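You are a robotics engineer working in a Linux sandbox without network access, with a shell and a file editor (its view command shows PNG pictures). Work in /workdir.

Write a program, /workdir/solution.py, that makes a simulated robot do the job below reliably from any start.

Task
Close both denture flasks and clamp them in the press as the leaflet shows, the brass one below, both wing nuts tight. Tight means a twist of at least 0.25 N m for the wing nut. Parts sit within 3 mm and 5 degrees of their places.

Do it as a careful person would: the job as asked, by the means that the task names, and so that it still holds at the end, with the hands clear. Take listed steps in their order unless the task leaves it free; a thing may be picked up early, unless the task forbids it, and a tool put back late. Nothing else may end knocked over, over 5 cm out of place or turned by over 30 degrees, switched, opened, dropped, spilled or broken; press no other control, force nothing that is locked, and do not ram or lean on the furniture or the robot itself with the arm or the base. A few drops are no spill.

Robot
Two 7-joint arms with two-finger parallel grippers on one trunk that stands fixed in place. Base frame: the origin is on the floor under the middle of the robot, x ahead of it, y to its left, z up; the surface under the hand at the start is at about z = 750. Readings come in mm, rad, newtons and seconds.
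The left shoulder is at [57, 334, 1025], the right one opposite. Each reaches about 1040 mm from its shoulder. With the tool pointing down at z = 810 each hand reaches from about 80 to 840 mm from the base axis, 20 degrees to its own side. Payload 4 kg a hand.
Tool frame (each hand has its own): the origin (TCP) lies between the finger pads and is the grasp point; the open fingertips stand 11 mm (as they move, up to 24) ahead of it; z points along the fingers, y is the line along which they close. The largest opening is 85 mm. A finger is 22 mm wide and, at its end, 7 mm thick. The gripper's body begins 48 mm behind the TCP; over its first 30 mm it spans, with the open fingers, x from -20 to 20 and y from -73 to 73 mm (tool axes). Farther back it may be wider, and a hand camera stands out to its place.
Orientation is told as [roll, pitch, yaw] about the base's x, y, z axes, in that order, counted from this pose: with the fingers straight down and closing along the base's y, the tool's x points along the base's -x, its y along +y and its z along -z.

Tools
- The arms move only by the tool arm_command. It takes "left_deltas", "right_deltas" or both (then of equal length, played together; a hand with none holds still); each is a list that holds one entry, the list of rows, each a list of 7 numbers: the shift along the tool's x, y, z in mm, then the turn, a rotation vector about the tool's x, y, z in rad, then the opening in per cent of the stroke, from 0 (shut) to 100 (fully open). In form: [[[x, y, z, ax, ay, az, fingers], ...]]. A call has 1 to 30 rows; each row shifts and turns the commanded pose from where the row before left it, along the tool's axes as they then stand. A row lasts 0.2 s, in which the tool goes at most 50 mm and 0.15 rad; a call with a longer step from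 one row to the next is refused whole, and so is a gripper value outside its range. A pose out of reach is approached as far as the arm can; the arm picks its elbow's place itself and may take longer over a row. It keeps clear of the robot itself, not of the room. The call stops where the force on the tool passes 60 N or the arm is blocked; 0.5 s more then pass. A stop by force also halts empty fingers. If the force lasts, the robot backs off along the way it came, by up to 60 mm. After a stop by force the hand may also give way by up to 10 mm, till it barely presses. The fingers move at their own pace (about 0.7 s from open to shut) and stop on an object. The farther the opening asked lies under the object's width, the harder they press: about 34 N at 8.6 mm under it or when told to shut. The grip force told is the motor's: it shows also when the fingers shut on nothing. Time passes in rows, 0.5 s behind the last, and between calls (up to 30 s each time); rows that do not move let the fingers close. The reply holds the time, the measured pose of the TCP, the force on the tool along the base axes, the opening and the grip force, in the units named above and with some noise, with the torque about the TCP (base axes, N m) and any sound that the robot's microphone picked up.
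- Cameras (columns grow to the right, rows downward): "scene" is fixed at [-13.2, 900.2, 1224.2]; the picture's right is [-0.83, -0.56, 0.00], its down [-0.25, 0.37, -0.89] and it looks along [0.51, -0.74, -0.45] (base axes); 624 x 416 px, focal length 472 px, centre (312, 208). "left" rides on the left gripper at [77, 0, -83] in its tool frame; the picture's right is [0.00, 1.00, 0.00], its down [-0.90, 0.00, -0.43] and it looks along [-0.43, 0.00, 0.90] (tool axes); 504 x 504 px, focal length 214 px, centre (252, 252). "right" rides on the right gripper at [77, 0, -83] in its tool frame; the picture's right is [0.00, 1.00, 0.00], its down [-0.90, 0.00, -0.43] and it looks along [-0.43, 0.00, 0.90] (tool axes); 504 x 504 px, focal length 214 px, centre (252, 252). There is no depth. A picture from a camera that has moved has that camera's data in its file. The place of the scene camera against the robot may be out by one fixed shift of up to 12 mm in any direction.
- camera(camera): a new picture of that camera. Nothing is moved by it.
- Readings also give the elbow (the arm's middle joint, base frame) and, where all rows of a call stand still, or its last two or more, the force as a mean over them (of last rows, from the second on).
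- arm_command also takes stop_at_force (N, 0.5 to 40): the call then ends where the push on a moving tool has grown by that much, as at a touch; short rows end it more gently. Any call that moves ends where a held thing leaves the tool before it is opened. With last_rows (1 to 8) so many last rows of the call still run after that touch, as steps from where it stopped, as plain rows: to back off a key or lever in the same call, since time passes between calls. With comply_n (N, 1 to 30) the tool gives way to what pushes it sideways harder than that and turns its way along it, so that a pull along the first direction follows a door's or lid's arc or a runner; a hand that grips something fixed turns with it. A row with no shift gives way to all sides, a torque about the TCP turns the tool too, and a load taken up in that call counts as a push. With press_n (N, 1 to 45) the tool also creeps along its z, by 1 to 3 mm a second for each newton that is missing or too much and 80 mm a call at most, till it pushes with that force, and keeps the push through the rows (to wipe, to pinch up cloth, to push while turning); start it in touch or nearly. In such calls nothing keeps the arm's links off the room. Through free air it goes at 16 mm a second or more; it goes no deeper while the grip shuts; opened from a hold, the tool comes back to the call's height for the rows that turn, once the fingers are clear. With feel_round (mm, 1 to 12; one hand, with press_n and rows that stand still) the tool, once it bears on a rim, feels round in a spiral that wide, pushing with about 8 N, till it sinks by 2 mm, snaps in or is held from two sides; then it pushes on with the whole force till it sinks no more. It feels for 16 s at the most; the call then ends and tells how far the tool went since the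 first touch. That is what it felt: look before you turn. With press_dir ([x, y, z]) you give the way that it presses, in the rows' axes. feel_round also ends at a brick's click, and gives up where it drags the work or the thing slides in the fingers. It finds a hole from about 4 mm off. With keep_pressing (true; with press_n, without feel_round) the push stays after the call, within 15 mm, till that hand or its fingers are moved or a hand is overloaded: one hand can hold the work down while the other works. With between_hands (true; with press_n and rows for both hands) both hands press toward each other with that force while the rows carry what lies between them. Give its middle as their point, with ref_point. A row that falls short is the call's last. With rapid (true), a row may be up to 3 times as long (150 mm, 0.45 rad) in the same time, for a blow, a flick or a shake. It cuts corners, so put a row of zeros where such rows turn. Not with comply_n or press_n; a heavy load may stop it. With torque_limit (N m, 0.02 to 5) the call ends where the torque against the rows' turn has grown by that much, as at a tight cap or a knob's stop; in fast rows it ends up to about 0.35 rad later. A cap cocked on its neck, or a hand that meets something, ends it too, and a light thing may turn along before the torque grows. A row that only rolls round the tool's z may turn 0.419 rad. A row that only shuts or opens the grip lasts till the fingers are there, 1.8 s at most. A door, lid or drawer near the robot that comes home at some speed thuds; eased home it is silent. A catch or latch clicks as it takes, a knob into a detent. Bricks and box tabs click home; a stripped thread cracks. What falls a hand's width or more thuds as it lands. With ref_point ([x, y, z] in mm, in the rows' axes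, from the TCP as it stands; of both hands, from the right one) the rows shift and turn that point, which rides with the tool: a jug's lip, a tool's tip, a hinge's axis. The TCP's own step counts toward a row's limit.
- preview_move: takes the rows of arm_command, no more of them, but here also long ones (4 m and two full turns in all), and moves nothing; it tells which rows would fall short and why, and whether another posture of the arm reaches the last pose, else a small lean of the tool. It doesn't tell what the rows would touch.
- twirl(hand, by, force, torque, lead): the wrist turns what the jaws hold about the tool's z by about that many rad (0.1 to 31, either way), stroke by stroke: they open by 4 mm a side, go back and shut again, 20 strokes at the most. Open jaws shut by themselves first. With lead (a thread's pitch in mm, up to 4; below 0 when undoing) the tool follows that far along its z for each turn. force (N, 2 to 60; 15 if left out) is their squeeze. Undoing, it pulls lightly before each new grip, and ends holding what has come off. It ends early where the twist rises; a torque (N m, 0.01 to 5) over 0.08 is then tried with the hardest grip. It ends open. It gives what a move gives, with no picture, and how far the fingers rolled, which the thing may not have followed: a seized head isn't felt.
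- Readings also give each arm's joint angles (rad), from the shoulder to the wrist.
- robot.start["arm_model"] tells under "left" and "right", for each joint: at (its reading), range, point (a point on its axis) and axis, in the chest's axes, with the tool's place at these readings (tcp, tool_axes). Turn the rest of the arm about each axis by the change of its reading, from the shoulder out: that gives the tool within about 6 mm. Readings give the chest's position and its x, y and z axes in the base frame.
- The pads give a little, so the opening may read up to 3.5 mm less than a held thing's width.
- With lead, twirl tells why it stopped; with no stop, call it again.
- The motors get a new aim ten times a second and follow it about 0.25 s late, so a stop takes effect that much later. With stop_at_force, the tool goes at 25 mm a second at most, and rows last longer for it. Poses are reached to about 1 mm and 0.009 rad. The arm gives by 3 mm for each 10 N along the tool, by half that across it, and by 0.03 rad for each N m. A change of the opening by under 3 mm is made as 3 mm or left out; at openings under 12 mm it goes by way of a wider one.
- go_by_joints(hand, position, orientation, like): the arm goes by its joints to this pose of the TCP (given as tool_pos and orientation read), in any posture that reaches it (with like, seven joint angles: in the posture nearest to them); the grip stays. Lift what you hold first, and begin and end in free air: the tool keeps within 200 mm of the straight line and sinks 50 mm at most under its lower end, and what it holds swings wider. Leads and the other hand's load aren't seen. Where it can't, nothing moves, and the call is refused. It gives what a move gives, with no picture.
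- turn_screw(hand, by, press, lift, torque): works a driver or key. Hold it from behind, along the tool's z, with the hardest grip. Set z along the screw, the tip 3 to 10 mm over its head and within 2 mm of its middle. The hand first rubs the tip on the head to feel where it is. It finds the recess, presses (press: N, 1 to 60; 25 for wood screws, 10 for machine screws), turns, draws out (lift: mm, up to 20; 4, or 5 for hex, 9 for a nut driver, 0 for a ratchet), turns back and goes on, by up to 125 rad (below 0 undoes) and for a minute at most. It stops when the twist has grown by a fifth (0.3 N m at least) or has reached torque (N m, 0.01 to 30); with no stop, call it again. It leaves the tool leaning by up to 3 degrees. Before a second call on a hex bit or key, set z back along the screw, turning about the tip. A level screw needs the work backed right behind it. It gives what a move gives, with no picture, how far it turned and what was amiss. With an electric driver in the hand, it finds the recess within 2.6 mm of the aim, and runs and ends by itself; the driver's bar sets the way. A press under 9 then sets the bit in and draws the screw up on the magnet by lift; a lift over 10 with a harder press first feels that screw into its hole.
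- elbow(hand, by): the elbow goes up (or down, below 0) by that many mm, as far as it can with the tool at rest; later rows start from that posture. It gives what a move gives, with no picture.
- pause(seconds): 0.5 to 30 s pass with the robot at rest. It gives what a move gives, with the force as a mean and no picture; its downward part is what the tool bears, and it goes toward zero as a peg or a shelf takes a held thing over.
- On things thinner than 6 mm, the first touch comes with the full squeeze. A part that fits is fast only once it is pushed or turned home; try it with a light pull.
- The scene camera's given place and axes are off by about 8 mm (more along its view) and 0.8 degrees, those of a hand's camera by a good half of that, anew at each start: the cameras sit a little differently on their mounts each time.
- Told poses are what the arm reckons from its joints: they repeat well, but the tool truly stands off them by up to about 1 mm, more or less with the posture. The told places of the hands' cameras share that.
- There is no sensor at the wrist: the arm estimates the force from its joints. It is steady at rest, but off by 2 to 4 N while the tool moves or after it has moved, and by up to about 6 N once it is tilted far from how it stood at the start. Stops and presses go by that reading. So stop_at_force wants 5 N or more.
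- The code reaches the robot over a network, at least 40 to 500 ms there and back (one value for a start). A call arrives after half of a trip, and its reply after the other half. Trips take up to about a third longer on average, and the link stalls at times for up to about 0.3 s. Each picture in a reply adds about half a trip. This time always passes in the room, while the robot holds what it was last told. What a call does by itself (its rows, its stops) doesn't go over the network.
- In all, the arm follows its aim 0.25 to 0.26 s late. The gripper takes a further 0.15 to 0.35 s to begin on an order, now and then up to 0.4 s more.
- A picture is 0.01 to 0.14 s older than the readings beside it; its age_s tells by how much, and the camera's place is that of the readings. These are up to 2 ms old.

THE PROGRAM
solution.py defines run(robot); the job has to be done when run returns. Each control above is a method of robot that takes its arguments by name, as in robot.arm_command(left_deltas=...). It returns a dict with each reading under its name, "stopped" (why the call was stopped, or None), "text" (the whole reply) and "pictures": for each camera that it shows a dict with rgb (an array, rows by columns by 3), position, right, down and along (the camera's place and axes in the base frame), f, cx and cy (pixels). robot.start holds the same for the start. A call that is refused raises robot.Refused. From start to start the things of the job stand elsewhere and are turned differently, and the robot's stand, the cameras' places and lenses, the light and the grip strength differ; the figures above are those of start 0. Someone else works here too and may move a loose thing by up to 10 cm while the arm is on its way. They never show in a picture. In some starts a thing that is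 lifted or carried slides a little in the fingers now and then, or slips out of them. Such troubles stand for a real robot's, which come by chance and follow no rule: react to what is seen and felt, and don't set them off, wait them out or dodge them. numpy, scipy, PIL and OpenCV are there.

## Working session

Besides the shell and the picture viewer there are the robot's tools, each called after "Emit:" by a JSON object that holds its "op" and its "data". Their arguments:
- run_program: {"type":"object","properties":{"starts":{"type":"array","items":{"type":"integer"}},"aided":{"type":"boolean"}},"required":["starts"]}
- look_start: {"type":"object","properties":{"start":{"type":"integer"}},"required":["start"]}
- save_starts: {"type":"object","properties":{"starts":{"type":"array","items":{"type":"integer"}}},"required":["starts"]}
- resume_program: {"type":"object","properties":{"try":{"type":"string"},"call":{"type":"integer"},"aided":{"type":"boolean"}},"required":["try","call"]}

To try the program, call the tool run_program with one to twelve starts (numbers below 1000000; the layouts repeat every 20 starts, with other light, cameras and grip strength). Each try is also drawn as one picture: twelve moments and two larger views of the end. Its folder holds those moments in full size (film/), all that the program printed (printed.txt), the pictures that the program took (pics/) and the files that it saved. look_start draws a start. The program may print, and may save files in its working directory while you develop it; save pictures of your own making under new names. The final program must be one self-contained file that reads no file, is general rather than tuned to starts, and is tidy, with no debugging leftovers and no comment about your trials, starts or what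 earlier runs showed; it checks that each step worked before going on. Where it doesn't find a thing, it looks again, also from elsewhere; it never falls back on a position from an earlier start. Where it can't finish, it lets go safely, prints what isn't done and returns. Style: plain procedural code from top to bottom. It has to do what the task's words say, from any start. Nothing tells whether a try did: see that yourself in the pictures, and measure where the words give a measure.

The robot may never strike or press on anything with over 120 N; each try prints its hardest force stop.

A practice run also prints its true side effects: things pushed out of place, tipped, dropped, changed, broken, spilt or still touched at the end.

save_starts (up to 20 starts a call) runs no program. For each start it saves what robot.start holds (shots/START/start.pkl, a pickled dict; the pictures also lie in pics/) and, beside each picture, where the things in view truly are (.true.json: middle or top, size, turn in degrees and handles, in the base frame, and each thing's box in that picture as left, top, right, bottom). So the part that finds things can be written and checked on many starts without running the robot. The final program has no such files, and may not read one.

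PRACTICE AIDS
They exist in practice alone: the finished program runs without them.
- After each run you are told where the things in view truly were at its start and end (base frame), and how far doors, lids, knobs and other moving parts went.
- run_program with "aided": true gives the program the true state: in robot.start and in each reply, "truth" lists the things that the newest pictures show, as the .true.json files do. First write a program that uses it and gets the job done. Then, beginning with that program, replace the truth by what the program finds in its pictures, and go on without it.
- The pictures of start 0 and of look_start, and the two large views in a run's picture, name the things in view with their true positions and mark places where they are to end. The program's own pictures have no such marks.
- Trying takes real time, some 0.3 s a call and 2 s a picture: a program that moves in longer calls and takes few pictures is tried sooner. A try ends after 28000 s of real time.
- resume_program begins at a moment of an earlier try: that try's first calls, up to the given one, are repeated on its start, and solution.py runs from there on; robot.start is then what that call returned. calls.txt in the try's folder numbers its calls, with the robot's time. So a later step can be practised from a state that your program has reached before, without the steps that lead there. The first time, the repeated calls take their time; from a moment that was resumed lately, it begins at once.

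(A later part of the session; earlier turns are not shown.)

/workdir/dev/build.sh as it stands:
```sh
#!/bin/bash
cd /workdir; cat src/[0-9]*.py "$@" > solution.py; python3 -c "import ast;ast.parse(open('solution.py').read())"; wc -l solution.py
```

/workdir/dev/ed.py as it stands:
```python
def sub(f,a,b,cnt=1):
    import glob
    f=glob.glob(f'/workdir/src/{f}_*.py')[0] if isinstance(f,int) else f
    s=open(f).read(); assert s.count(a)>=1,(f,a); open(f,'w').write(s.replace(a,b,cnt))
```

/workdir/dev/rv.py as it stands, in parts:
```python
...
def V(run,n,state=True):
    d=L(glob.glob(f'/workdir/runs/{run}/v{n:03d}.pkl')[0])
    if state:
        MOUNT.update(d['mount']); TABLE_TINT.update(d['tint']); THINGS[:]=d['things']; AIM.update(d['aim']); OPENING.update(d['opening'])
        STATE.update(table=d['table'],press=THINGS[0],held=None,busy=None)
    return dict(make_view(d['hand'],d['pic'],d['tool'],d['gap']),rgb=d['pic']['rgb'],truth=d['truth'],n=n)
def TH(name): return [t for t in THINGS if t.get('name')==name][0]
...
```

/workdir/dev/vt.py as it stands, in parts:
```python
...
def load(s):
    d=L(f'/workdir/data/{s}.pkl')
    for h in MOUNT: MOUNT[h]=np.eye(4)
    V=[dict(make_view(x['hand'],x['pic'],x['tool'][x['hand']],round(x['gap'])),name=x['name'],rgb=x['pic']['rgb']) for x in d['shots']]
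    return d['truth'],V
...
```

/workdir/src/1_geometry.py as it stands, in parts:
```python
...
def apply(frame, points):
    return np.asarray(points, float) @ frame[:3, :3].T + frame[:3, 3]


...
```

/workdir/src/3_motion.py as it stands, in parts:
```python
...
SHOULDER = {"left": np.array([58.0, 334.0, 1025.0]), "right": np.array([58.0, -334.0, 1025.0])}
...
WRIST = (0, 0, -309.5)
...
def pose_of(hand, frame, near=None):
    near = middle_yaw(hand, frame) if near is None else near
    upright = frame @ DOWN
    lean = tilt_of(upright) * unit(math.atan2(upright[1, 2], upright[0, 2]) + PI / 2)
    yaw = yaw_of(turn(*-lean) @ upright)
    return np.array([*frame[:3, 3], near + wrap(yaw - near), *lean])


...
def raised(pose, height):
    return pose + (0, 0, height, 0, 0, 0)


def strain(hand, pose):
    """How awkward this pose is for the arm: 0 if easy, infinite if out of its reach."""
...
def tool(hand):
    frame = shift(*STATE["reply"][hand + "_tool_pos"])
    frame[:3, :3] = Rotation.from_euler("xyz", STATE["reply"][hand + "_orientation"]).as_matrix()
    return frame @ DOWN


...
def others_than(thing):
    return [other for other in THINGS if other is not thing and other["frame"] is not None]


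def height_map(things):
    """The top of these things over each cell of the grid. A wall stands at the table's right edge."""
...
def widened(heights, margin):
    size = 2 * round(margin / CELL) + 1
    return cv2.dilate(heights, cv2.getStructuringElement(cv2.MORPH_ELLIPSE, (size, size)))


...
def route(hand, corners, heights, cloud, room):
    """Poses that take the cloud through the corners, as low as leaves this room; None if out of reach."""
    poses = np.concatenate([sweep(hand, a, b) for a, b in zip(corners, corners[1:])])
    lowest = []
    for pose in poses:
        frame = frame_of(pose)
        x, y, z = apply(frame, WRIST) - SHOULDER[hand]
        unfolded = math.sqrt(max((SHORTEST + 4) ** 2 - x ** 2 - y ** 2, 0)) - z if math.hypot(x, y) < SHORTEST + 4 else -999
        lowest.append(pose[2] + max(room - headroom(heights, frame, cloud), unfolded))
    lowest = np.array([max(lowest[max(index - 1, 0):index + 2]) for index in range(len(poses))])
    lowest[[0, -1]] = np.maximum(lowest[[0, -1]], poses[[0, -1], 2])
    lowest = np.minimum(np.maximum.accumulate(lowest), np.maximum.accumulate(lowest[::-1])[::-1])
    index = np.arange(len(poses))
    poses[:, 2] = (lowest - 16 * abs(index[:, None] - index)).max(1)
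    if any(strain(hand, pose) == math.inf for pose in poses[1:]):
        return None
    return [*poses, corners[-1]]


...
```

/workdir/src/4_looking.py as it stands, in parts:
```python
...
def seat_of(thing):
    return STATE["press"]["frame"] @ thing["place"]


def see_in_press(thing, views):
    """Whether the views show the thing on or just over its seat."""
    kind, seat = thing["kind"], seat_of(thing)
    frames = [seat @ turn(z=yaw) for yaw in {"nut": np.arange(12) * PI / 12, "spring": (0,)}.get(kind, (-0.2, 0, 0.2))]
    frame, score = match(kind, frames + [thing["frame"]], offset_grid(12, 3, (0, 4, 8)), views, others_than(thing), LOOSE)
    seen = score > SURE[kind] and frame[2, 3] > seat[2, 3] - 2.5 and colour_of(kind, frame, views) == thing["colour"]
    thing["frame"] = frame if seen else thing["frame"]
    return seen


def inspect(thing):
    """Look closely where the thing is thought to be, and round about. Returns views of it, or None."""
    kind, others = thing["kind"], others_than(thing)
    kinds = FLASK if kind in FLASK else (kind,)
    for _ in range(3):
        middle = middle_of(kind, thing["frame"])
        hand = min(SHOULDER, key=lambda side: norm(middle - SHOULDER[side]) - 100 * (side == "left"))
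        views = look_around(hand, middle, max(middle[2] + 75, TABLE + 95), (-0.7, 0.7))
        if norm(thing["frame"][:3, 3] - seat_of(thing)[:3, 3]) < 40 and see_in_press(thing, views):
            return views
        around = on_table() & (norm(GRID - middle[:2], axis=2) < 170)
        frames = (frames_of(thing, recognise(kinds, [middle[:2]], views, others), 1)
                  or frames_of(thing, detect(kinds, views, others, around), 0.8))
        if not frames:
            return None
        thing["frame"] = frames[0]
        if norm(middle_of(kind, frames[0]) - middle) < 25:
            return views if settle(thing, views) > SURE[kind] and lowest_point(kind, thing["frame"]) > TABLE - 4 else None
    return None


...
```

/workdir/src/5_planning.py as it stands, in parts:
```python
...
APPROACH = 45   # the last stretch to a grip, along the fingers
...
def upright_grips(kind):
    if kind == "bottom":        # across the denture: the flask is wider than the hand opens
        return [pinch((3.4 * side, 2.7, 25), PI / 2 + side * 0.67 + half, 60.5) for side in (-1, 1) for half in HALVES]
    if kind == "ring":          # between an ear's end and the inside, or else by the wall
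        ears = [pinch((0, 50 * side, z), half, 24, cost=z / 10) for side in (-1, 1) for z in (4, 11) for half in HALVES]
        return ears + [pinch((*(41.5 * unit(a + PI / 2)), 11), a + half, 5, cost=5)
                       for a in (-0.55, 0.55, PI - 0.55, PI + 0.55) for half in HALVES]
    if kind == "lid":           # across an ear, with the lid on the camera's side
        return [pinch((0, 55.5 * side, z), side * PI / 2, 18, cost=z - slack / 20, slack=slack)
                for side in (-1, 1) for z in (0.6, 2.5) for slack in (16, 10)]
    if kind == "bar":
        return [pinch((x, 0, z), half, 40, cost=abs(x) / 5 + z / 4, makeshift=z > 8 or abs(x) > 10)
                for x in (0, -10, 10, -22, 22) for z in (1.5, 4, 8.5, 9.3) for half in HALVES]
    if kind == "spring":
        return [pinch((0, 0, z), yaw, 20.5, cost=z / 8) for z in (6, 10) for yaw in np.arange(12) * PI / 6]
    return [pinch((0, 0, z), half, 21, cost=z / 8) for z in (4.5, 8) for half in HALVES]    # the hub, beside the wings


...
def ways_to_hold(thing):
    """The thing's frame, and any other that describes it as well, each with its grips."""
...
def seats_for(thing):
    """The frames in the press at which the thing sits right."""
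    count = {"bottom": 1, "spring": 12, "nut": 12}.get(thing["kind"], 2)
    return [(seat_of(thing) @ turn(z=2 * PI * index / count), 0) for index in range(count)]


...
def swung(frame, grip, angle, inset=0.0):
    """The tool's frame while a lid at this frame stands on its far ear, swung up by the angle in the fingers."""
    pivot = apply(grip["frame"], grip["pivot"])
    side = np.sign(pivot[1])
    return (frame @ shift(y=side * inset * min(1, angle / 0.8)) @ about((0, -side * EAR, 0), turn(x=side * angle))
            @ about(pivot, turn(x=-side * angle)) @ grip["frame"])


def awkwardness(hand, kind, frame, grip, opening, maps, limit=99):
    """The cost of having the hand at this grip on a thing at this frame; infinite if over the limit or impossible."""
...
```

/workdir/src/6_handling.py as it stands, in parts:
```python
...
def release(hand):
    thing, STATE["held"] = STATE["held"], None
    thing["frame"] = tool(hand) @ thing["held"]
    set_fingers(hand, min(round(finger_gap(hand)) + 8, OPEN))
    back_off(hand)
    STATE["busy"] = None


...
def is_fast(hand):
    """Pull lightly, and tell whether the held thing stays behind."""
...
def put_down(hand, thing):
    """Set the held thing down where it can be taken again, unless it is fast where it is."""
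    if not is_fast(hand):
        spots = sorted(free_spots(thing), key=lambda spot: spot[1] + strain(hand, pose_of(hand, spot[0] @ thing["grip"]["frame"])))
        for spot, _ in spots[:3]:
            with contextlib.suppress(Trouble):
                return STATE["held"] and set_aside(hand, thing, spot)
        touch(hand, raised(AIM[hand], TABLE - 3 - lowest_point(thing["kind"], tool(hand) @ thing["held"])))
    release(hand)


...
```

```bash
cd /workdir; cut -c1-230 runs/037_start50/log.txt | sed -n 12,42p; tail -22 runs/037_start50/joints.txt | cut -c1-150
```

```text
[148] sits_on True [0.7 0.3 0.5] y-0.3 t0.7 
[152] settle v20 s0.75 err[0.8 1.  0.3] y0 t1/0 
[152] sits_on True [0.1 0.1 0.3] y0.1 t0.5 
[163] inspect == brass ring v22 ok s0.59 m0.58 err[0.6 1.3 0.3] y-0 t6/6 
[163] choose left cost1.1 w24 pick[526.8 501.3 786.6   2.9  -0.1   0.1] put[532.9  50.1 825.1   1.5   0.   -0. ] 
[170] settle v23 s0.80 err[0.5 1.3 0.4] y-0 t6/6 
[176] see_held v24 s0.79/0.79 gap23.9 fz-6.1 slid[-0.6 -0.5  0.7] rot[-0.2 -0.3 -0. ] err[-0.5  0.8 -0.2] y-0 t6/6 z30.9 
[179]    stop {} stopped in row 7 (left hand): the held thing left the tool; the commanded pose is now the measured one
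[179] TROUBLE it has slipped out of the fingers v24 ['hover_over', 'travel', 'go_clear', 'move', 'command', 'lose']
[182] let_go done 
[199] inspect == brass ring v28 ok s0.79 m0.55 err[0.  0.9 0. ] y-0 t0/0 cpu7
[199] choose left cost1.1 w24 pick[524.8 453.4 793.1   2.8   0.   -0. ] put[532.9  50.1 825.1   1.5   0.   -0. ] 
[204] settle v29 s0.79 err[-0.   0.9  0. ] y-0 t0/0 
[211] see_held v30 s0.77/0.76 gap23.9 fz-4.3 slid[-0.6 -0.7  0.5] rot[ 0.1 -0.2  0.2] err[ 0.   1.  -0.7] y0 t1/0 z32.3 
[219] see_held v31 s0.72/0.72 gap23.9 fz-3.1 slid[-1.2 -0.   0.4] rot[-0.  -0.3  0.2] err[ 0.2  1.2 -0.7] y-0 t0/0 z68.3 
[219] refit_press s0.71 err[ 1.4  1.1 -0. ] y0 t0/0 
[223] see_held v32 s0.67/0.66 gap23.9 fz2.6 slid[-1.1 -0.5  0.5] rot[0.4 0.  0.3] err[0.4 1.  0. ] y0 t0/0 z40.0 
[223] sits_on True [-0.1 -1.   0. ] y-0.0 t0.3 
[223] sits_on True [-0.1 -1.   0. ] y-0.0 t0.3 
[227] settle v33 s0.74 err[0.1 1.  0.2] y0 t1/0 
[227] sits_on True [-0.3 -1.3  0.2] y-0.3 t0.7 
[237] inspect == brass lid v35 ok s0.83 m0.84 err[ 0.5  0.9 -0. ] y-0 t0/0 
[237] choose right cost-0.2 w18 pick[455.4 201.6 782.9  -2.   -0.   -0. ] put[427.9  52.9 842.9  -3.2   0.   -0. ] 
[248] settle v36 s0.77 err[ 0.2  0.8 -0. ] y-0 t0/0 
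[257] TROUBLE right hand out of reach, approached as far as the arm can v36 ['install', 'attempt', 'move_part', 'pick_up', 'move', 'command']
[258] is_fast True (881.7, -1.4, 881.9, 4.1) 
[262] TROUBLE right hand out of reach, approached as far as the arm can v36 ['let_go', 'put_down', 'release', 'back_off', 'move', 'command']
[264] TROUBLE right hand out of reach, approached as far as the arm can v36 ['attempt', 'let_go', 'back_off', 'move', 'command']
[264] let_go done 
[264] TROUBLE there is no clear way v36 ['inspect', 'look_around', 'look_from', 'make_room_for', 'rest', 'go_clear']
[264] let_go done 
220.5 ar left 0.024 1.04 -1.114 1.363 0.93 1.302 0.429 420.0 329.8 1242.9 534.2 48.9 854.0 -0.3 0.9 -3.3
223.1 ar left 0.028 1.08 -1.096 1.389 0.97 1.257 0.403 429.1 328.9 1227.9 534.0 48.4 825.5 -1.6 0.7 2.6
225.0 ar left 0.026 1.08 -1.094 1.389 0.969 1.255 0.403 429.1 328.9 1227.9 534.1 48.5 825.7 -0.6 -0.1 1.1
227.2 ar left 0.024 1.021 -1.121 1.346 0.911 1.326 0.442 416.0 330.1 1250.0 534.1 48.7 868.4 -1.0 0.3 -1.4
231.6 ar left -0.614 0.88 -1.194 1.887 0.941 1.086 0.361 315.9 522.9 1297.2 468.8 287.6 845.7 -2.0 -1.2 -0.1
233.0 ar left -0.614 0.88 -1.194 1.887 0.941 1.086 0.36 316.1 522.1 1298.0 468.7 287.6 845.7 -1.9 -1.3 -0.4
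236.7 ar left -0.389 0.654 -0.866 1.962 0.667 0.843 -0.915 290.9 433.1 1361.0 441.9 250.7 845.4 0.2 0.6 -1.2
241.3 ar left -1.091 0.468 -1.318 1.681 0.463 1.354 0.04 136.1 498.0 1403.1 429.9 400.1 1030.5 -1.0 0.7 0.0
242.3 go left -1.044 0.412 -1.204 1.677 0.396 1.328 0.11 134.1 476.1 1413.0 430.3 400.0 1030.1 0.3 0.9 -0.8
243.7 ar right 1.1 0.332 1.389 1.777 -0.337 1.318 0.113 134.1 -207.0 1420.1 419.8 -310.2 1030.0 -1.4 -1.3 0.6
248.4 ar right 1.168 1.093 0.679 0.876 -0.613 1.332 0.534 213.0 12.8 1215.0 452.3 201.3 827.3 0.6 -0.9 1.6
251.8 ar right 1.175 1.148 0.682 0.915 -0.653 1.253 0.56 215.0 23.0 1193.1 453.6 201.3 782.6 -1.5 0.9 -0.5
253.1 ar right 1.175 1.148 0.681 0.916 -0.651 1.251 0.567 215.0 23.0 1193.9 453.7 201.1 782.6 -0.4 -1.4 0.1
256.6 ar right 0.969 1.319 0.764 0.037 -0.759 1.787 0.239 297.0 3.0 1124.9 475.4 256.5 881.1 -1.5 -1.9 2.3
257.7 ar right 0.981 1.306 0.764 0.08 -0.754 1.775 0.258 293.1 4.0 1130.9 474.7 254.4 881.7 0.1 -1.1 -1.4
258.4 ar right 0.977 1.311 0.782 0.061 -0.771 1.782 0.251 293.8 4.1 1128.1 475.0 255.4 881.9 0.3 -1.0 4.1
260.0 ar right 0.974 1.312 0.782 0.056 -0.771 1.784 0.25 294.9 3.1 1127.8 475.2 255.3 882.0 0.9 0.1 2.4
261.5 ar right 0.972 1.299 0.833 0.04 -0.824 1.806 0.243 296.1 1.1 1133.2 473.9 253.9 895.8 -0.8 -2.0 -0.1
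262.7 ar right 0.972 1.299 0.833 0.04 -0.824 1.806 0.243 295.1 1.1 1134.2 473.9 253.9 895.9 -0.7 -1.9 -0.3
264.4 ar right 0.969 1.279 0.848 0.03 -0.841 1.827 0.237 296.1 -1.0 1141.0 473.1 251.9 911.6 0.1 -0.9 0.7
268.4 ar left -1.044 0.412 -1.204 1.677 0.396 1.328 0.11 134.1 476.1 1413.0 430.3 400.0 1030.0 0.4 1.4 0.2
269.3 go left -1.03 0.396 -1.173 1.677 0.377 1.319 0.131 133.0 470.3 1414.8 430.3 399.8 1030.1 1.2 0.0 -0.5
```

```bash
cd /workdir; for s in 40 43 44 48 51; do echo == $s; grep -E "TROUBLE|ELBOW|is_fast|tighten|FAIL|choose none|cpu[2-9][0-9]" runs/037_start$s/log.txt | cut -c1-150; done
```

```text
== 40
[92] take_stock brass bottom err[ 0.5  1.1 -1.2] y0 t0/0; brass ring err[ 0.9  2.6 -1.7] y1 t6/7; brass lid err[ 0.8  0.8 -1.5] y-0 t1/0; alloy bottom
[428] TROUBLE it has slipped out of the fingers v59 ['hover_over', 'travel', 'go_clear', 'move', 'command', 'lose']
[628] is_fast True (960.3, -11.5, 960.3, -5.5) 
[752] choose none 
[800] choose none 
[891] is_fast True (960.3, -10.8, 960.3, -5.1) 
[1041] tighten second nut False m0.48 z923.92 (938,-135) (938,58) 
[1087] tighten first nut False m0.51 z923.94 (937,-150) (938,58) 
[1116] tighten second nut False m0.52 z923.40 (937,-150) (937,46) 
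[1134] tighten first nut True m0.52 z923.72 (937,115) (937,46) 
[1152] tighten second nut True m0.53 z923.24 (937,115) (937,25) 
[1169] tighten first nut True m0.51 z923.54 (937,109) (937,25) 
== 43
[84] take_stock brass bottom err[-0.6 -0.7 -0.4] y0 t0/0; brass ring err[ 0.1 -0.  -0.6] y-0 t6/7; brass lid err[-0.4 -0.8  1.2] y0 t1/0; alloy bottom
[556] is_fast True (959.6, -11.9, 959.6, -5.2) 
[719] is_fast True (960.3, -8.6, 960.3, -2.6) 
[861] tighten second nut False m0.51 z923.23 (938,-141) (938,48) 
[899] tighten first nut False m0.46 z923.83 (936,-111) (938,48) 
[924] tighten second nut True m0.42 z923.09 (936,-111) (937,-137) 
[940] tighten first nut True m0.47 z923.69 (936,-111) (937,-137) 
== 44
[92] take_stock brass bottom err[-0.2 -0.7 -0.6] y0 t10/10; brass ring err[ 0.1 -0.3 -2.2] y0 t5/6; brass lid err[-0.3 -1.1  0.5] y0 t0/0; alloy botto
[677] is_fast True (963.9, -13.0, 963.9, -4.8) 
[851] is_fast True (961.1, -11.9, 961.1, -4.0) 
[1018] tighten second nut False m0.48 z923.23 (938,-148) (938,-136) 
[1065] tighten first nut False m0.54 z924.19 (936,-118) (938,-136) 
[1090] tighten second nut True m0.41 z923.08 (936,-118) (937,-70) 
[1123] tighten first nut False m0.46 z923.77 (936,-121) (937,-70) 
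[1149] tighten second nut True m0.40 z922.94 (936,-122) (937,-139) 
[1165] tighten first nut True m0.44 z923.63 (936,-123) (937,-139) 
== 48
[86] take_stock brass bottom err[-1.  -0.2 -1.3] y-0 t1/0; brass ring err[-0.5 -0.3 -0.7] y-0 t1/0; brass lid err[-0.8  0.2 -0.6] y-0 t1/0; alloy bott
[577] is_fast True (961.1, -11.3, 961.1, -4.8) 
[720] TROUBLE it has slipped out of the fingers v86 ['attempt', 'move_part', 'pick_up', 'move', 'command', 'lose']
[734] choose none 
[815] is_fast True (960.0, -10.9, 960.0, -6.4) 
[971] tighten second nut False m0.44 z923.63 (938,-59) (938,-122) 
[1018] tighten first nut False m0.52 z923.64 (937,38) (938,-122) 
[1041] tighten second nut True m0.43 z923.44 (937,38) (937,5) 
[1057] tighten first nut True m0.48 z923.49 (937,24) (937,5) 
== 51
[87] take_stock brass bottom err[ 0.9  0.6 -1.6] y0 t1/0; brass ring err[ 1.8  0.3 -1.4] y-0 t1/0; brass lid err[1.3 0.1 0.4] y0 t1/0; alloy bottom er
[507] TROUBLE it has been moved v72 ['<module>', 'run', 'install', 'attempt', 'move_part', 'pick_up']
[605] is_fast True (963.9, -9.9, 963.9, -3.8) 
[766] is_fast True (961.9, -10.7, 961.9, -4.3) 
[921] tighten second nut False m0.56 z923.65 (938,-67) (938,-140) 
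[965] tighten first nut False m0.54 z924.01 (937,28) (938,-140) 
[989] tighten second nut True m0.56 z923.46 (937,28) (937,-115) 
[1005] tighten first nut True m0.56 z923.74 (937,16) (937,-115) 
```

```bash
cd /workdir; cat dev/rv.py dev/plan.py; cat > /tmp/a.py <<'E'
exec(open('/workdir/dev/rv.py').read())
v=V('037_start50',35); t=TH('brass lid')
kind='lid'; heights=height_map(others_than(t)); maps=[widened(heights,m) for m in (2,6,12)]
for hand in SHOULDER:
  for frame,grip in ways_to_hold(t):
    if grip['makeshift']: continue
    c=awkwardness(hand,kind,frame,grip,grip['opening'],maps)
    print(hand,pose_of(hand,frame@grip['frame']).round(1),round(grip['cost'],1),round(c,2),[round(awkwardness(hand,kind,s,grip,26,maps),2) for s,_ in seats_for(t)], round(norm(apply(frame@grip['frame'],WRIST)-SHOULDER[hand])))
E
python3 /tmp/a.py
```

```text
import sys,glob,pickle,time
for f in sorted(glob.glob('/workdir/src/[0-9]*.py')): exec(compile(open(f).read(),f,'exec'))
sys.path.insert(0,'/workdir/dev')
from mont import mont,L
np.set_printoptions(precision=2,suppress=True,linewidth=200)
def V(run,n,state=True):
    d=L(glob.glob(f'/workdir/runs/{run}/v{n:03d}.pkl')[0])
    if state:
        MOUNT.update(d['mount']); TABLE_TINT.update(d['tint']); THINGS[:]=d['things']; AIM.update(d['aim']); OPENING.update(d['opening'])
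        STATE.update(table=d['table'],press=THINGS[0],held=None,busy=None)
    return dict(make_view(d['hand'],d['pic'],d['tool'],d['gap']),rgb=d['pic']['rgb'],truth=d['truth'],n=n)
def TH(name): return [t for t in THINGS if t.get('name')==name][0]
def desc(F): return f'{F[:3,3].round(1)} yaw {math.degrees(yaw_of(F)):.1f} tilt {math.degrees(tilt_of(F)):.1f}'
def draw(view,things,box=None,s=2,others=(),extra=None):
    im=cv2.resize(view['rgb'].astype(np.uint8),None,fx=s,fy=s,interpolation=cv2.INTER_CUBIC); allp=[]
    for k,F in things:
        p,h=visible_edges(view,SHAPES[k],F,others)
        if not len(p): continue
        px,_=project(view,apply(F,p)); n=edge_normals(view,px,h@F[:3,:3].T); o,c=edge_offsets(view,px,n,1.2)
        allp.append(px)
        for q,cc in zip(px,c): cv2.circle(im,tuple(int(v) for v in ((q+.5)*s-.5)*16),16 if s>2 else 12,(0,255,0) if cc>.4 else (255,0,0),-1,cv2.LINE_AA,4)
    if extra is not None:
        for q in project(view,extra)[0]: cv2.circle(im,tuple(int(v) for v in ((q+.5)*s-.5)*16),24,(0,0,255),-1,cv2.LINE_AA,4)
    if box and allp:
        allp=np.concatenate(allp); c=((allp.min(0)+allp.max(0))/2*s).astype(int); c=np.clip(c,box//2,504*s-box//2)
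        im=im[c[1]-box//2:c[1]+box//2,c[0]-box//2:c[0]+box//2]
    elif box: im=im[:box,:box]
    return np.ascontiguousarray(im)
def sheet(ims,name,cols=3):
    h=max(i.shape[0] for i in ims); w=max(i.shape[1] for i in ims); rows=-(-len(ims)//cols)
    out=np.zeros((rows*h,min(cols,len(ims))*w,3),np.uint8)
    for k,i in enumerate(ims): out[k//cols*h:k//cols*h+i.shape[0],k%cols*w:k%cols*w+i.shape[1]]=i
    cv2.imwrite(f'/workdir/view/{name}.png',out[...,::-1])
exec(open('/workdir/dev/rv.py').read())
for d in sorted(glob.glob(f'/workdir/runs/{sys.argv[1]}*')):
    S=L(d+'/stock.pkl'); THINGS[:]=S['things']; STATE.update(table=S['table'],press=THINGS[0],held=None); out=[]
    for t in THINGS:
        if 'place' not in t: continue
        if t['frame'] is not None:
            k=t['kind']; F=t['frame']
            if tilt_of(F)<(0.15 if k in SMALL else .045): t['frame']=shift(*F[:2,3],750 if F[2,3]<754 else 758)@turn(z=yaw_of(F))
            t['grips']=None; t0=time.time(); p=choose(t,seats_for(t),False); tag=''
            if p is None:
                p=choose(t,free_spots(t),True); tag='RELAY'
                if p:
                    old=t['frame']; t['frame']=shift(*p[3][:2,3],750 if p[3][2,3]<757.9 else 758)@turn(z=yaw_of(p[3])); tag+='+' if choose(t,seats_for(t),False) else '-'; t['frame']=old
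            if p is None: out.append(f"{t['name']} NONE")
            else:
                H=height_map(others_than(t)); maps=[widened(H,m) for m in (2,6,12)]
                a,b=awkwardness(p[0],k,p[1],p[2],p[2]['opening'],maps),awkwardness(p[0],k,p[3],p[2],p[2]['width']+8,maps)
                if tag or a+p[2]['cost']>3.5 or b>3.6 or time.time()-t0>3: out.append(f"{t['name']} {tag}{p[0][0]} g{p[2]['cost']:.1f} {a:.1f} {b:.1f} {time.time()-t0:.0f}s")
        t['frame']=seats_for(t)[0][0]; t['done']=True
    print(d[-7:],'; '.join(out))
left [498.1 304.3 782.    1.2   0.    0. ] -0.2 inf [np.float64(1.4), np.float64(2.59)] 449
left [498.1 304.3 782.    1.2   0.    0. ] 0.1 inf [np.float64(1.4), np.float64(2.59)] 449
left [498.2 304.3 783.9   1.2   0.    0. ] 1.7 0.02 [np.float64(1.4), np.float64(2.59)] 449
left [498.2 304.3 783.9   1.2   0.    0. ] 2.0 0.02 [np.float64(1.4), np.float64(2.59)] 449
left [455.9 201.7 782.2   4.3   0.    0. ] -0.2 inf [np.float64(2.59), np.float64(1.4)] 428
left [455.9 201.7 782.2   4.3   0.    0. ] 0.1 inf [np.float64(2.59), np.float64(1.4)] 428
left [455.9 201.7 784.1   4.3   0.    0. ] 1.7 0.45 [np.float64(2.59), np.float64(1.4)] 428
left [455.9 201.7 784.1   4.3   0.    0. ] 2.0 0.45 [np.float64(2.59), np.float64(1.4)] 428
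right [498.1 304.3 782.   -5.1   0.    0. ] -0.2 inf [np.float64(1.4), inf] 779
right [498.1 304.3 782.   -5.1   0.    0. ] 0.1 inf [np.float64(1.4), inf] 779
right [498.2 304.3 783.9  -5.1   0.    0. ] 1.7 inf [np.float64(1.4), inf] 779
right [498.2 304.3 783.9  -5.1   0.    0. ] 2.0 inf [np.float64(1.4), inf] 779
right [455.9 201.7 782.2  -2.    0.    0. ] -0.2 inf [inf, np.float64(1.4)] 672
right [455.9 201.7 782.2  -2.    0.    0. ] 0.1 inf [inf, np.float64(1.4)] 672
right [455.9 201.7 784.1  -2.    0.    0. ] 1.7 0.02 [inf, np.float64(1.4)] 672
right [455.9 201.7 784.1  -2.    0.    0. ] 2.0 0.02 [inf, np.float64(1.4)] 672
```

```bash
cd /workdir; python3 - <<'E'
exec(open('dev/ed.py').read())
sub(5,'''    if kind == "lid":
        stations += [(swung(frame, grip, angle), grip["width"]) for angle in (0.4, 0.8)]
    pose = pose_of(hand, there)
    cost = strain(hand, pose) + strain(hand, raised(pose, APPROACH + 12)) + 2 * norm(pose[4:])
''','''    pose = lifted = pose_of(hand, there)
    if kind == "lid":
        stations += [(swung(frame, grip, angle), grip["width"]) for angle in (0.4, 0.8)]
        lifted = pose_of(hand, swung(frame, grip, 1.1))
    cost = strain(hand, pose) + max(strain(hand, raised(end, APPROACH + 12)) for end in (pose, lifted)) + 2 * norm(pose[4:])
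''')
sub(3,'''    if any(strain(hand, pose) == math.inf for pose in poses[1:]):
        return None
    return [*poses, corners[-1]]''','''    in_reach = [strain(hand, pose) < math.inf for pose in poses]      # it may begin out of reach, but not leave it
    return [*poses, corners[-1]] if in_reach[-1] and in_reach == sorted(in_reach) else None''')
sub(4,'''def see_in_press(''','''def is_near_seat(thing):
    return norm(thing["frame"][:3, 3] - seat_of(thing)[:3, 3]) < 60


def see_in_press(''')
sub(4,'''norm(thing["frame"][:3, 3] - seat_of(thing)[:3, 3]) < 40 and see_in_press''','''is_near_seat(thing) and see_in_press''')
sub(6,'''    if not is_fast(hand):
        spots''','''    thing["frame"] = tool(hand) @ thing["held"]
    if not (is_near_seat(thing) and is_fast(hand)):
        spots''')
E
python3 /tmp/a.py | tail -8; dev/build.sh dev/harness.py; cut -c1-200 runs/037_start44/log.txt | grep -A14 "inspect == brass bottom"; grep -E "refit_press" runs/037_start44/log.txt | cut -c1-80
```

```text
right [498.1 304.3 782.   -5.1   0.    0. ] -0.2 inf [np.float64(1.4), inf] 779
right [498.1 304.3 782.   -5.1   0.    0. ] 0.1 inf [np.float64(1.4), inf] 779
right [498.2 304.3 783.9  -5.1   0.    0. ] 1.7 inf [np.float64(1.4), inf] 779
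right [498.2 304.3 783.9  -5.1   0.    0. ] 2.0 inf [np.float64(1.4), inf] 779
right [455.9 201.7 782.2  -2.    0.    0. ] -0.2 inf [inf, np.float64(1.4)] 672
right [455.9 201.7 782.2  -2.    0.    0. ] 0.1 inf [inf, np.float64(1.4)] 672
right [455.9 201.7 784.1  -2.    0.    0. ] 1.7 inf [inf, np.float64(1.4)] 672
right [455.9 201.7 784.1  -2.    0.    0. ] 2.0 inf [inf, np.float64(1.4)] 672
1687 solution.py
[144] inspect == brass bottom v17 ok s0.82 m0.79 err[-0.5 -0.1 -0. ] y-0 t0/0 cpu8
[144] choose right cost0.0 w60 pick[284.5 187.  793.9  -3.9  -0.   -0. ] put[466.7 104.4 809.9  -3.9  -0.   -0. ] 
[159] settle v18 s0.79 err[-0.4 -0.2 -0. ] y-0 t0/0 
[168] see_held v19 s0.72/0.72 gap60.5 fz-5.1 slid[ 0.1 -0.2  0.4] rot[-0.3 -0.2 -0.1] err[-0.2 -0.  -0.3] y-0 t0/0 z24.7 
[173] see_held v20 s0.71/0.71 gap60.5 fz-5.8 slid[ 0.4 -0.3  0.1] rot[ 0.4 -0.2 -0.1] err[-0.2 -0.3 -0.4] y0 t0/0 z43.6 
[173] refit_press s0.73 err[ 0.4 -0.5 -0. ] y0 t0/0 
[179]    stop {'stop_at_force': 9} stopped in row 10 (right hand): the force on the tool changed by as much as was asked; the commanded pose now 
[179] see_held v21 s0.67/0.69 gap60.5 fz-4.2 slid[ 0.4 -0.5 -0. ] rot[ 0.6 -0.3 -0.2] err[ 0.3 -0.2  0.3] y0 t1/0 z16.3 
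[179] sits_on True [-0.4 -0.1  0.3] y-0.0 t0.6 
[179] sits_on True [-0.4 -0.1  0.3] y-0.0 t0.6 
[184] settle v22 s0.75 err[ 0.5 -1.3  0.7] y0 t1/0 
[184] sits_on True [-0.6  1.   0.7] y-0.0 t1.2 
[199] inspect == brass ring v24 ok s0.54 m0.53 err[-0.5 -0.6 -0.7] y0 t6/6 
[199] choose left cost1.1 w24 pick[629.1 475.3 785.9   1.4  -0.    0.1] put[514.   95.6 825.1   1.5  -0.   -0. ] 
[209] settle v25 s0.76 err[-0.6 -0.5 -0.5] y0 t6/6 
[173] refit_press s0.73 err[ 0.4 -0.5 -0. ] y0 t0/0 
[227] refit_press s0.68 err[-0.  -0.7 -0. ] y0 t0/0 
[279] refit_press s0.68 err[-0.4 -0.5 -0. ] y-0 t0/0 
[331] refit_press s0.64 err[ 0.1 -0.7 -0. ] y-0 t0/0 
[378] refit_press s0.73 err[ 0.5 -0.6 -0. ] y0 t0/0 
[426] refit_press s0.57 err[ 0.5 -0.6  0. ] y-0 t0/0 
[476] refit_press s0.86 err[ 0.3 -1.   0. ] y0 t0/0 
[498] refit_press s0.83 err[ 0.4 -0.9  0. ] y0 t0/0 
[569] refit_press s0.69 err[-0.4 -0.9  0. ] y-0 t0/0 
[610] refit_press s0.59 err[-0.2 -0.9  0. ] y-0 t0/0 
[656] refit_press s0.74 err[ 0.  -0.2  0. ] y0 t0/0 
[830] refit_press s0.59 err[ 0.1 -1.   0. ] y-0 t0/0 
[984] refit_press s0.62 err[ 0.2 -1.1  0. ] y-0 t0/0 
[1032] refit_press s0.74 err[ 0.1 -0.3  0. ] y0 t0/0 
[1077] refit_press s0.62 err[-0.2 -1.   0. ] y-0 t0/0 
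[1095] refit_press s0.72 err[-0.3 -0.7  0. ] y-0 t0/0 
[1135] refit_press s0.57 err[-0.1 -1.5  0. ] y1 t0/0 
[1152] refit_press s0.68 err[ 0.1 -1.  -0. ] y0 t0/0 
```

```bash
cd /workdir; cut -c1-200 runs/037_start44/log.txt | tail -42; python3 - <<'E'
import pickle,glob
for n in range(80,112):
    try: d=pickle.load(open(f'/workdir/runs/037_start44/v{n:03d}.pkl','rb'))
    except Exception as e: continue
    print(n,round(d['time']),[(t['centre'],t['yaw']) for t in d['truth'] if t['name']=='flask press'])
E
```

```text
[801] inspect == second nut v92 ok s0.53 m0.53 err[-0.7 -0.1 -0. ] y0 t0/0 
[801] choose left cost0.6 w21 pick[247.3  90.9 778.7   0.4   0.    0. ] put[456.1  36.3 961.7   0.4  -0.   -0. ] 
[810] settle v93 s0.51 err[-0.6 -0.1  0. ] y1 t0/0 
[818] see_held v94 s0.61/0.61 gap20.8 fz-0.7 slid[ 0.1 -0.4  0.4] rot[-0.1  0.3  0.2] err[ 0.4 -0.8  0.4] y0 t0/0 z25.4 
[830] see_held v95 s0.36/0.38 gap20.8 fz0.1 slid[-1.   0.3  0.3] rot[-0.1  0.2 -0. ] err[ 0.  -0.7  0.1] y0 t0/0 z198.1 
[830] refit_press s0.59 err[ 0.1 -1.   0. ] y-0 t0/0 
[834] see_held v96 s0.47/0.52 gap20.8 fz4.8 slid[-0.8  0.5  0.2] rot[-0.1  0.3  0.2] err[-0.5 -0.3  0.1] y0 t0/0 z183.1 
[842]    stop {'press_n': 8, 'feel_round': 3, 'press_dir': [-0.0, -0.0019999986666669333, 0.9999980000006667]} stopped in row 2 (left hand): it sank and bears again, or is held from two sides; the com
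[842] see_held v97 s0.50/0.53 gap20.8 fz0.1 slid[-0.7  0.5  0.1] rot[-0.2  0.1  0.5] err[-0.4 -0.2 -0.1] y-0 t1/0 z182.9 
[842] sits_on True [ 0.1 -0.4 -0.1] y-0.4 t1.3 
[849] twist_nut False Mz-0.03 gap20.8 F[-1.2, 2.8, -2.2] 
[851] is_fast True (961.1, -11.9, 961.1, -4.0) 
[851] start_thread True [456.2  36.3 961.1] [0.9, -2.9, -4.0] 
[984] refit_press s0.62 err[ 0.2 -1.1  0. ] y-0 t0/0 
[996] twist_nut False Mz-0.03 gap20.8 F[1.2, 0.9, -0.1] 
[1013] twist_nut False Mz0.3 gap20.8 F[-1.1, 0.0, -0.9] 
[1018] tighten second nut False m0.48 z923.23 (938,-148) (938,-136) 
[1018] out_of_posture left [0.663, 0.468, 0.042, 1.396, -0.019, 1.274, 2.037] 
[1032] refit_press s0.74 err[ 0.1 -0.3  0. ] y0 t0/0 
[1045] twist_nut False Mz0.1 gap20.8 F[-1.2, 0.4, -0.9] 
[1061]    stop {'torque_limit': 0.6} stopped in row 19 (left hand): the torque grew by the amount asked; the commanded pose is now the measured one
[1061] twist_nut True Mz-0.02 gap20.4 F[0.4, 0.4, -0.1] 
[1065] tighten first nut False m0.54 z924.19 (936,-118) (938,-136) 
[1065] out_of_posture left [0.375, 0.358, 0.002, 1.573, 0.0, 1.206, 1.178] 
[1077] refit_press s0.62 err[-0.2 -1.   0. ] y-0 t0/0 
[1086]    stop {'torque_limit': 0.6} stopped in row 7 (left hand): the torque grew by the amount asked; the commanded pose is now the measured one
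[1086] twist_nut True Mz-0.21 gap20.8 F[0.6, -0.4, -0.5] 
[1090] tighten second nut True m0.41 z923.08 (936,-118) (937,-70) 
[1095] refit_press s0.72 err[-0.3 -0.7  0. ] y-0 t0/0 
[1106] twist_nut False Mz0.49 gap21.2 F[1.7, 0.0, -0.9] 
[1118]    stop {'torque_limit': 0.6} stopped in row 8 (left hand): the torque grew by the amount asked; the commanded pose is now the measured one
[1118] twist_nut True Mz0.53 gap20.8 F[1.9, -1.8, -1.1] 
[1123] tighten first nut False m0.46 z923.77 (936,-121) (937,-70) 
[1123] out_of_posture left [0.771, 0.386, 0.569, 1.587, -0.216, 1.232, -0.291] 
[1135] refit_press s0.57 err[-0.1 -1.5  0. ] y1 t0/0 
[1144]    stop {'torque_limit': 0.6} stopped in row 7 (left hand): the torque grew by the amount asked; the commanded pose is now the measured one
[1144] twist_nut True Mz-0.11 gap20.8 F[0.1, 0.8, 0.6] 
[1149] tighten second nut True m0.40 z922.94 (936,-122) (937,-139) 
[1152] refit_press s0.68 err[ 0.1 -1.  -0. ] y0 t0/0 
[1161]    stop {'torque_limit': 0.6} stopped in row 8 (left hand): the torque grew by the amount asked; the commanded pose is now the measured one
[1161] twist_nut True Mz0.35 gap20.8 F[1.1, -0.3, 0.2] 
[1165] tighten first nut True m0.44 z923.63 (936,-123) (937,-139) 
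80 605 [([464.0, 102.0, 843.0], -97.0)]
81 610 [([464.0, 102.0, 843.0], -97.0)]
82 616 [([464.0, 102.0, 843.0], -97.0)]
83 621 [([464.0, 102.0, 843.0], -97.0)]
84 630 [([464.0, 102.0, 843.0], -97.0)]
85 634 [([464.0, 102.0, 843.0], -97.0)]
86 642 [([464.0, 102.0, 843.0], -97.0)]
87 650 [([464.0, 102.0, 843.0], -97.0)]
88 656 [([464.0, 102.0, 843.0], -97.0)]
89 660 [([464.0, 102.0, 843.0], -97.0)]
90 668 [([464.0, 102.0, 843.0], -97.0)]
91 796 [([464.0, 102.0, 843.0], -97.0)]
92 801 [([464.0, 102.0, 843.0], -97.0)]
93 810 [([464.0, 102.0, 843.0], -97.0)]
94 818 [([464.0, 102.0, 843.0], -97.0)]
95 830 [([464.0, 102.0, 843.0], -97.0)]
96 834 [([464.0, 102.0, 843.0], -97.0)]
97 842 [([464.0, 102.0, 843.0], -97.0)]
98 984 [([464.0, 102.0, 843.0], -97.0)]
99 1032 [([464.0, 102.0, 843.0], -97.0)]
100 1077 [([464.0, 102.0, 843.0], -97.0)]
101 1095 [([464.0, 102.0, 843.0], -97.0)]
102 1135 [([463.0, 102.0, 843.0], -99.0)]
103 1152 [([463.0, 102.0, 843.0], -99.0)]
```

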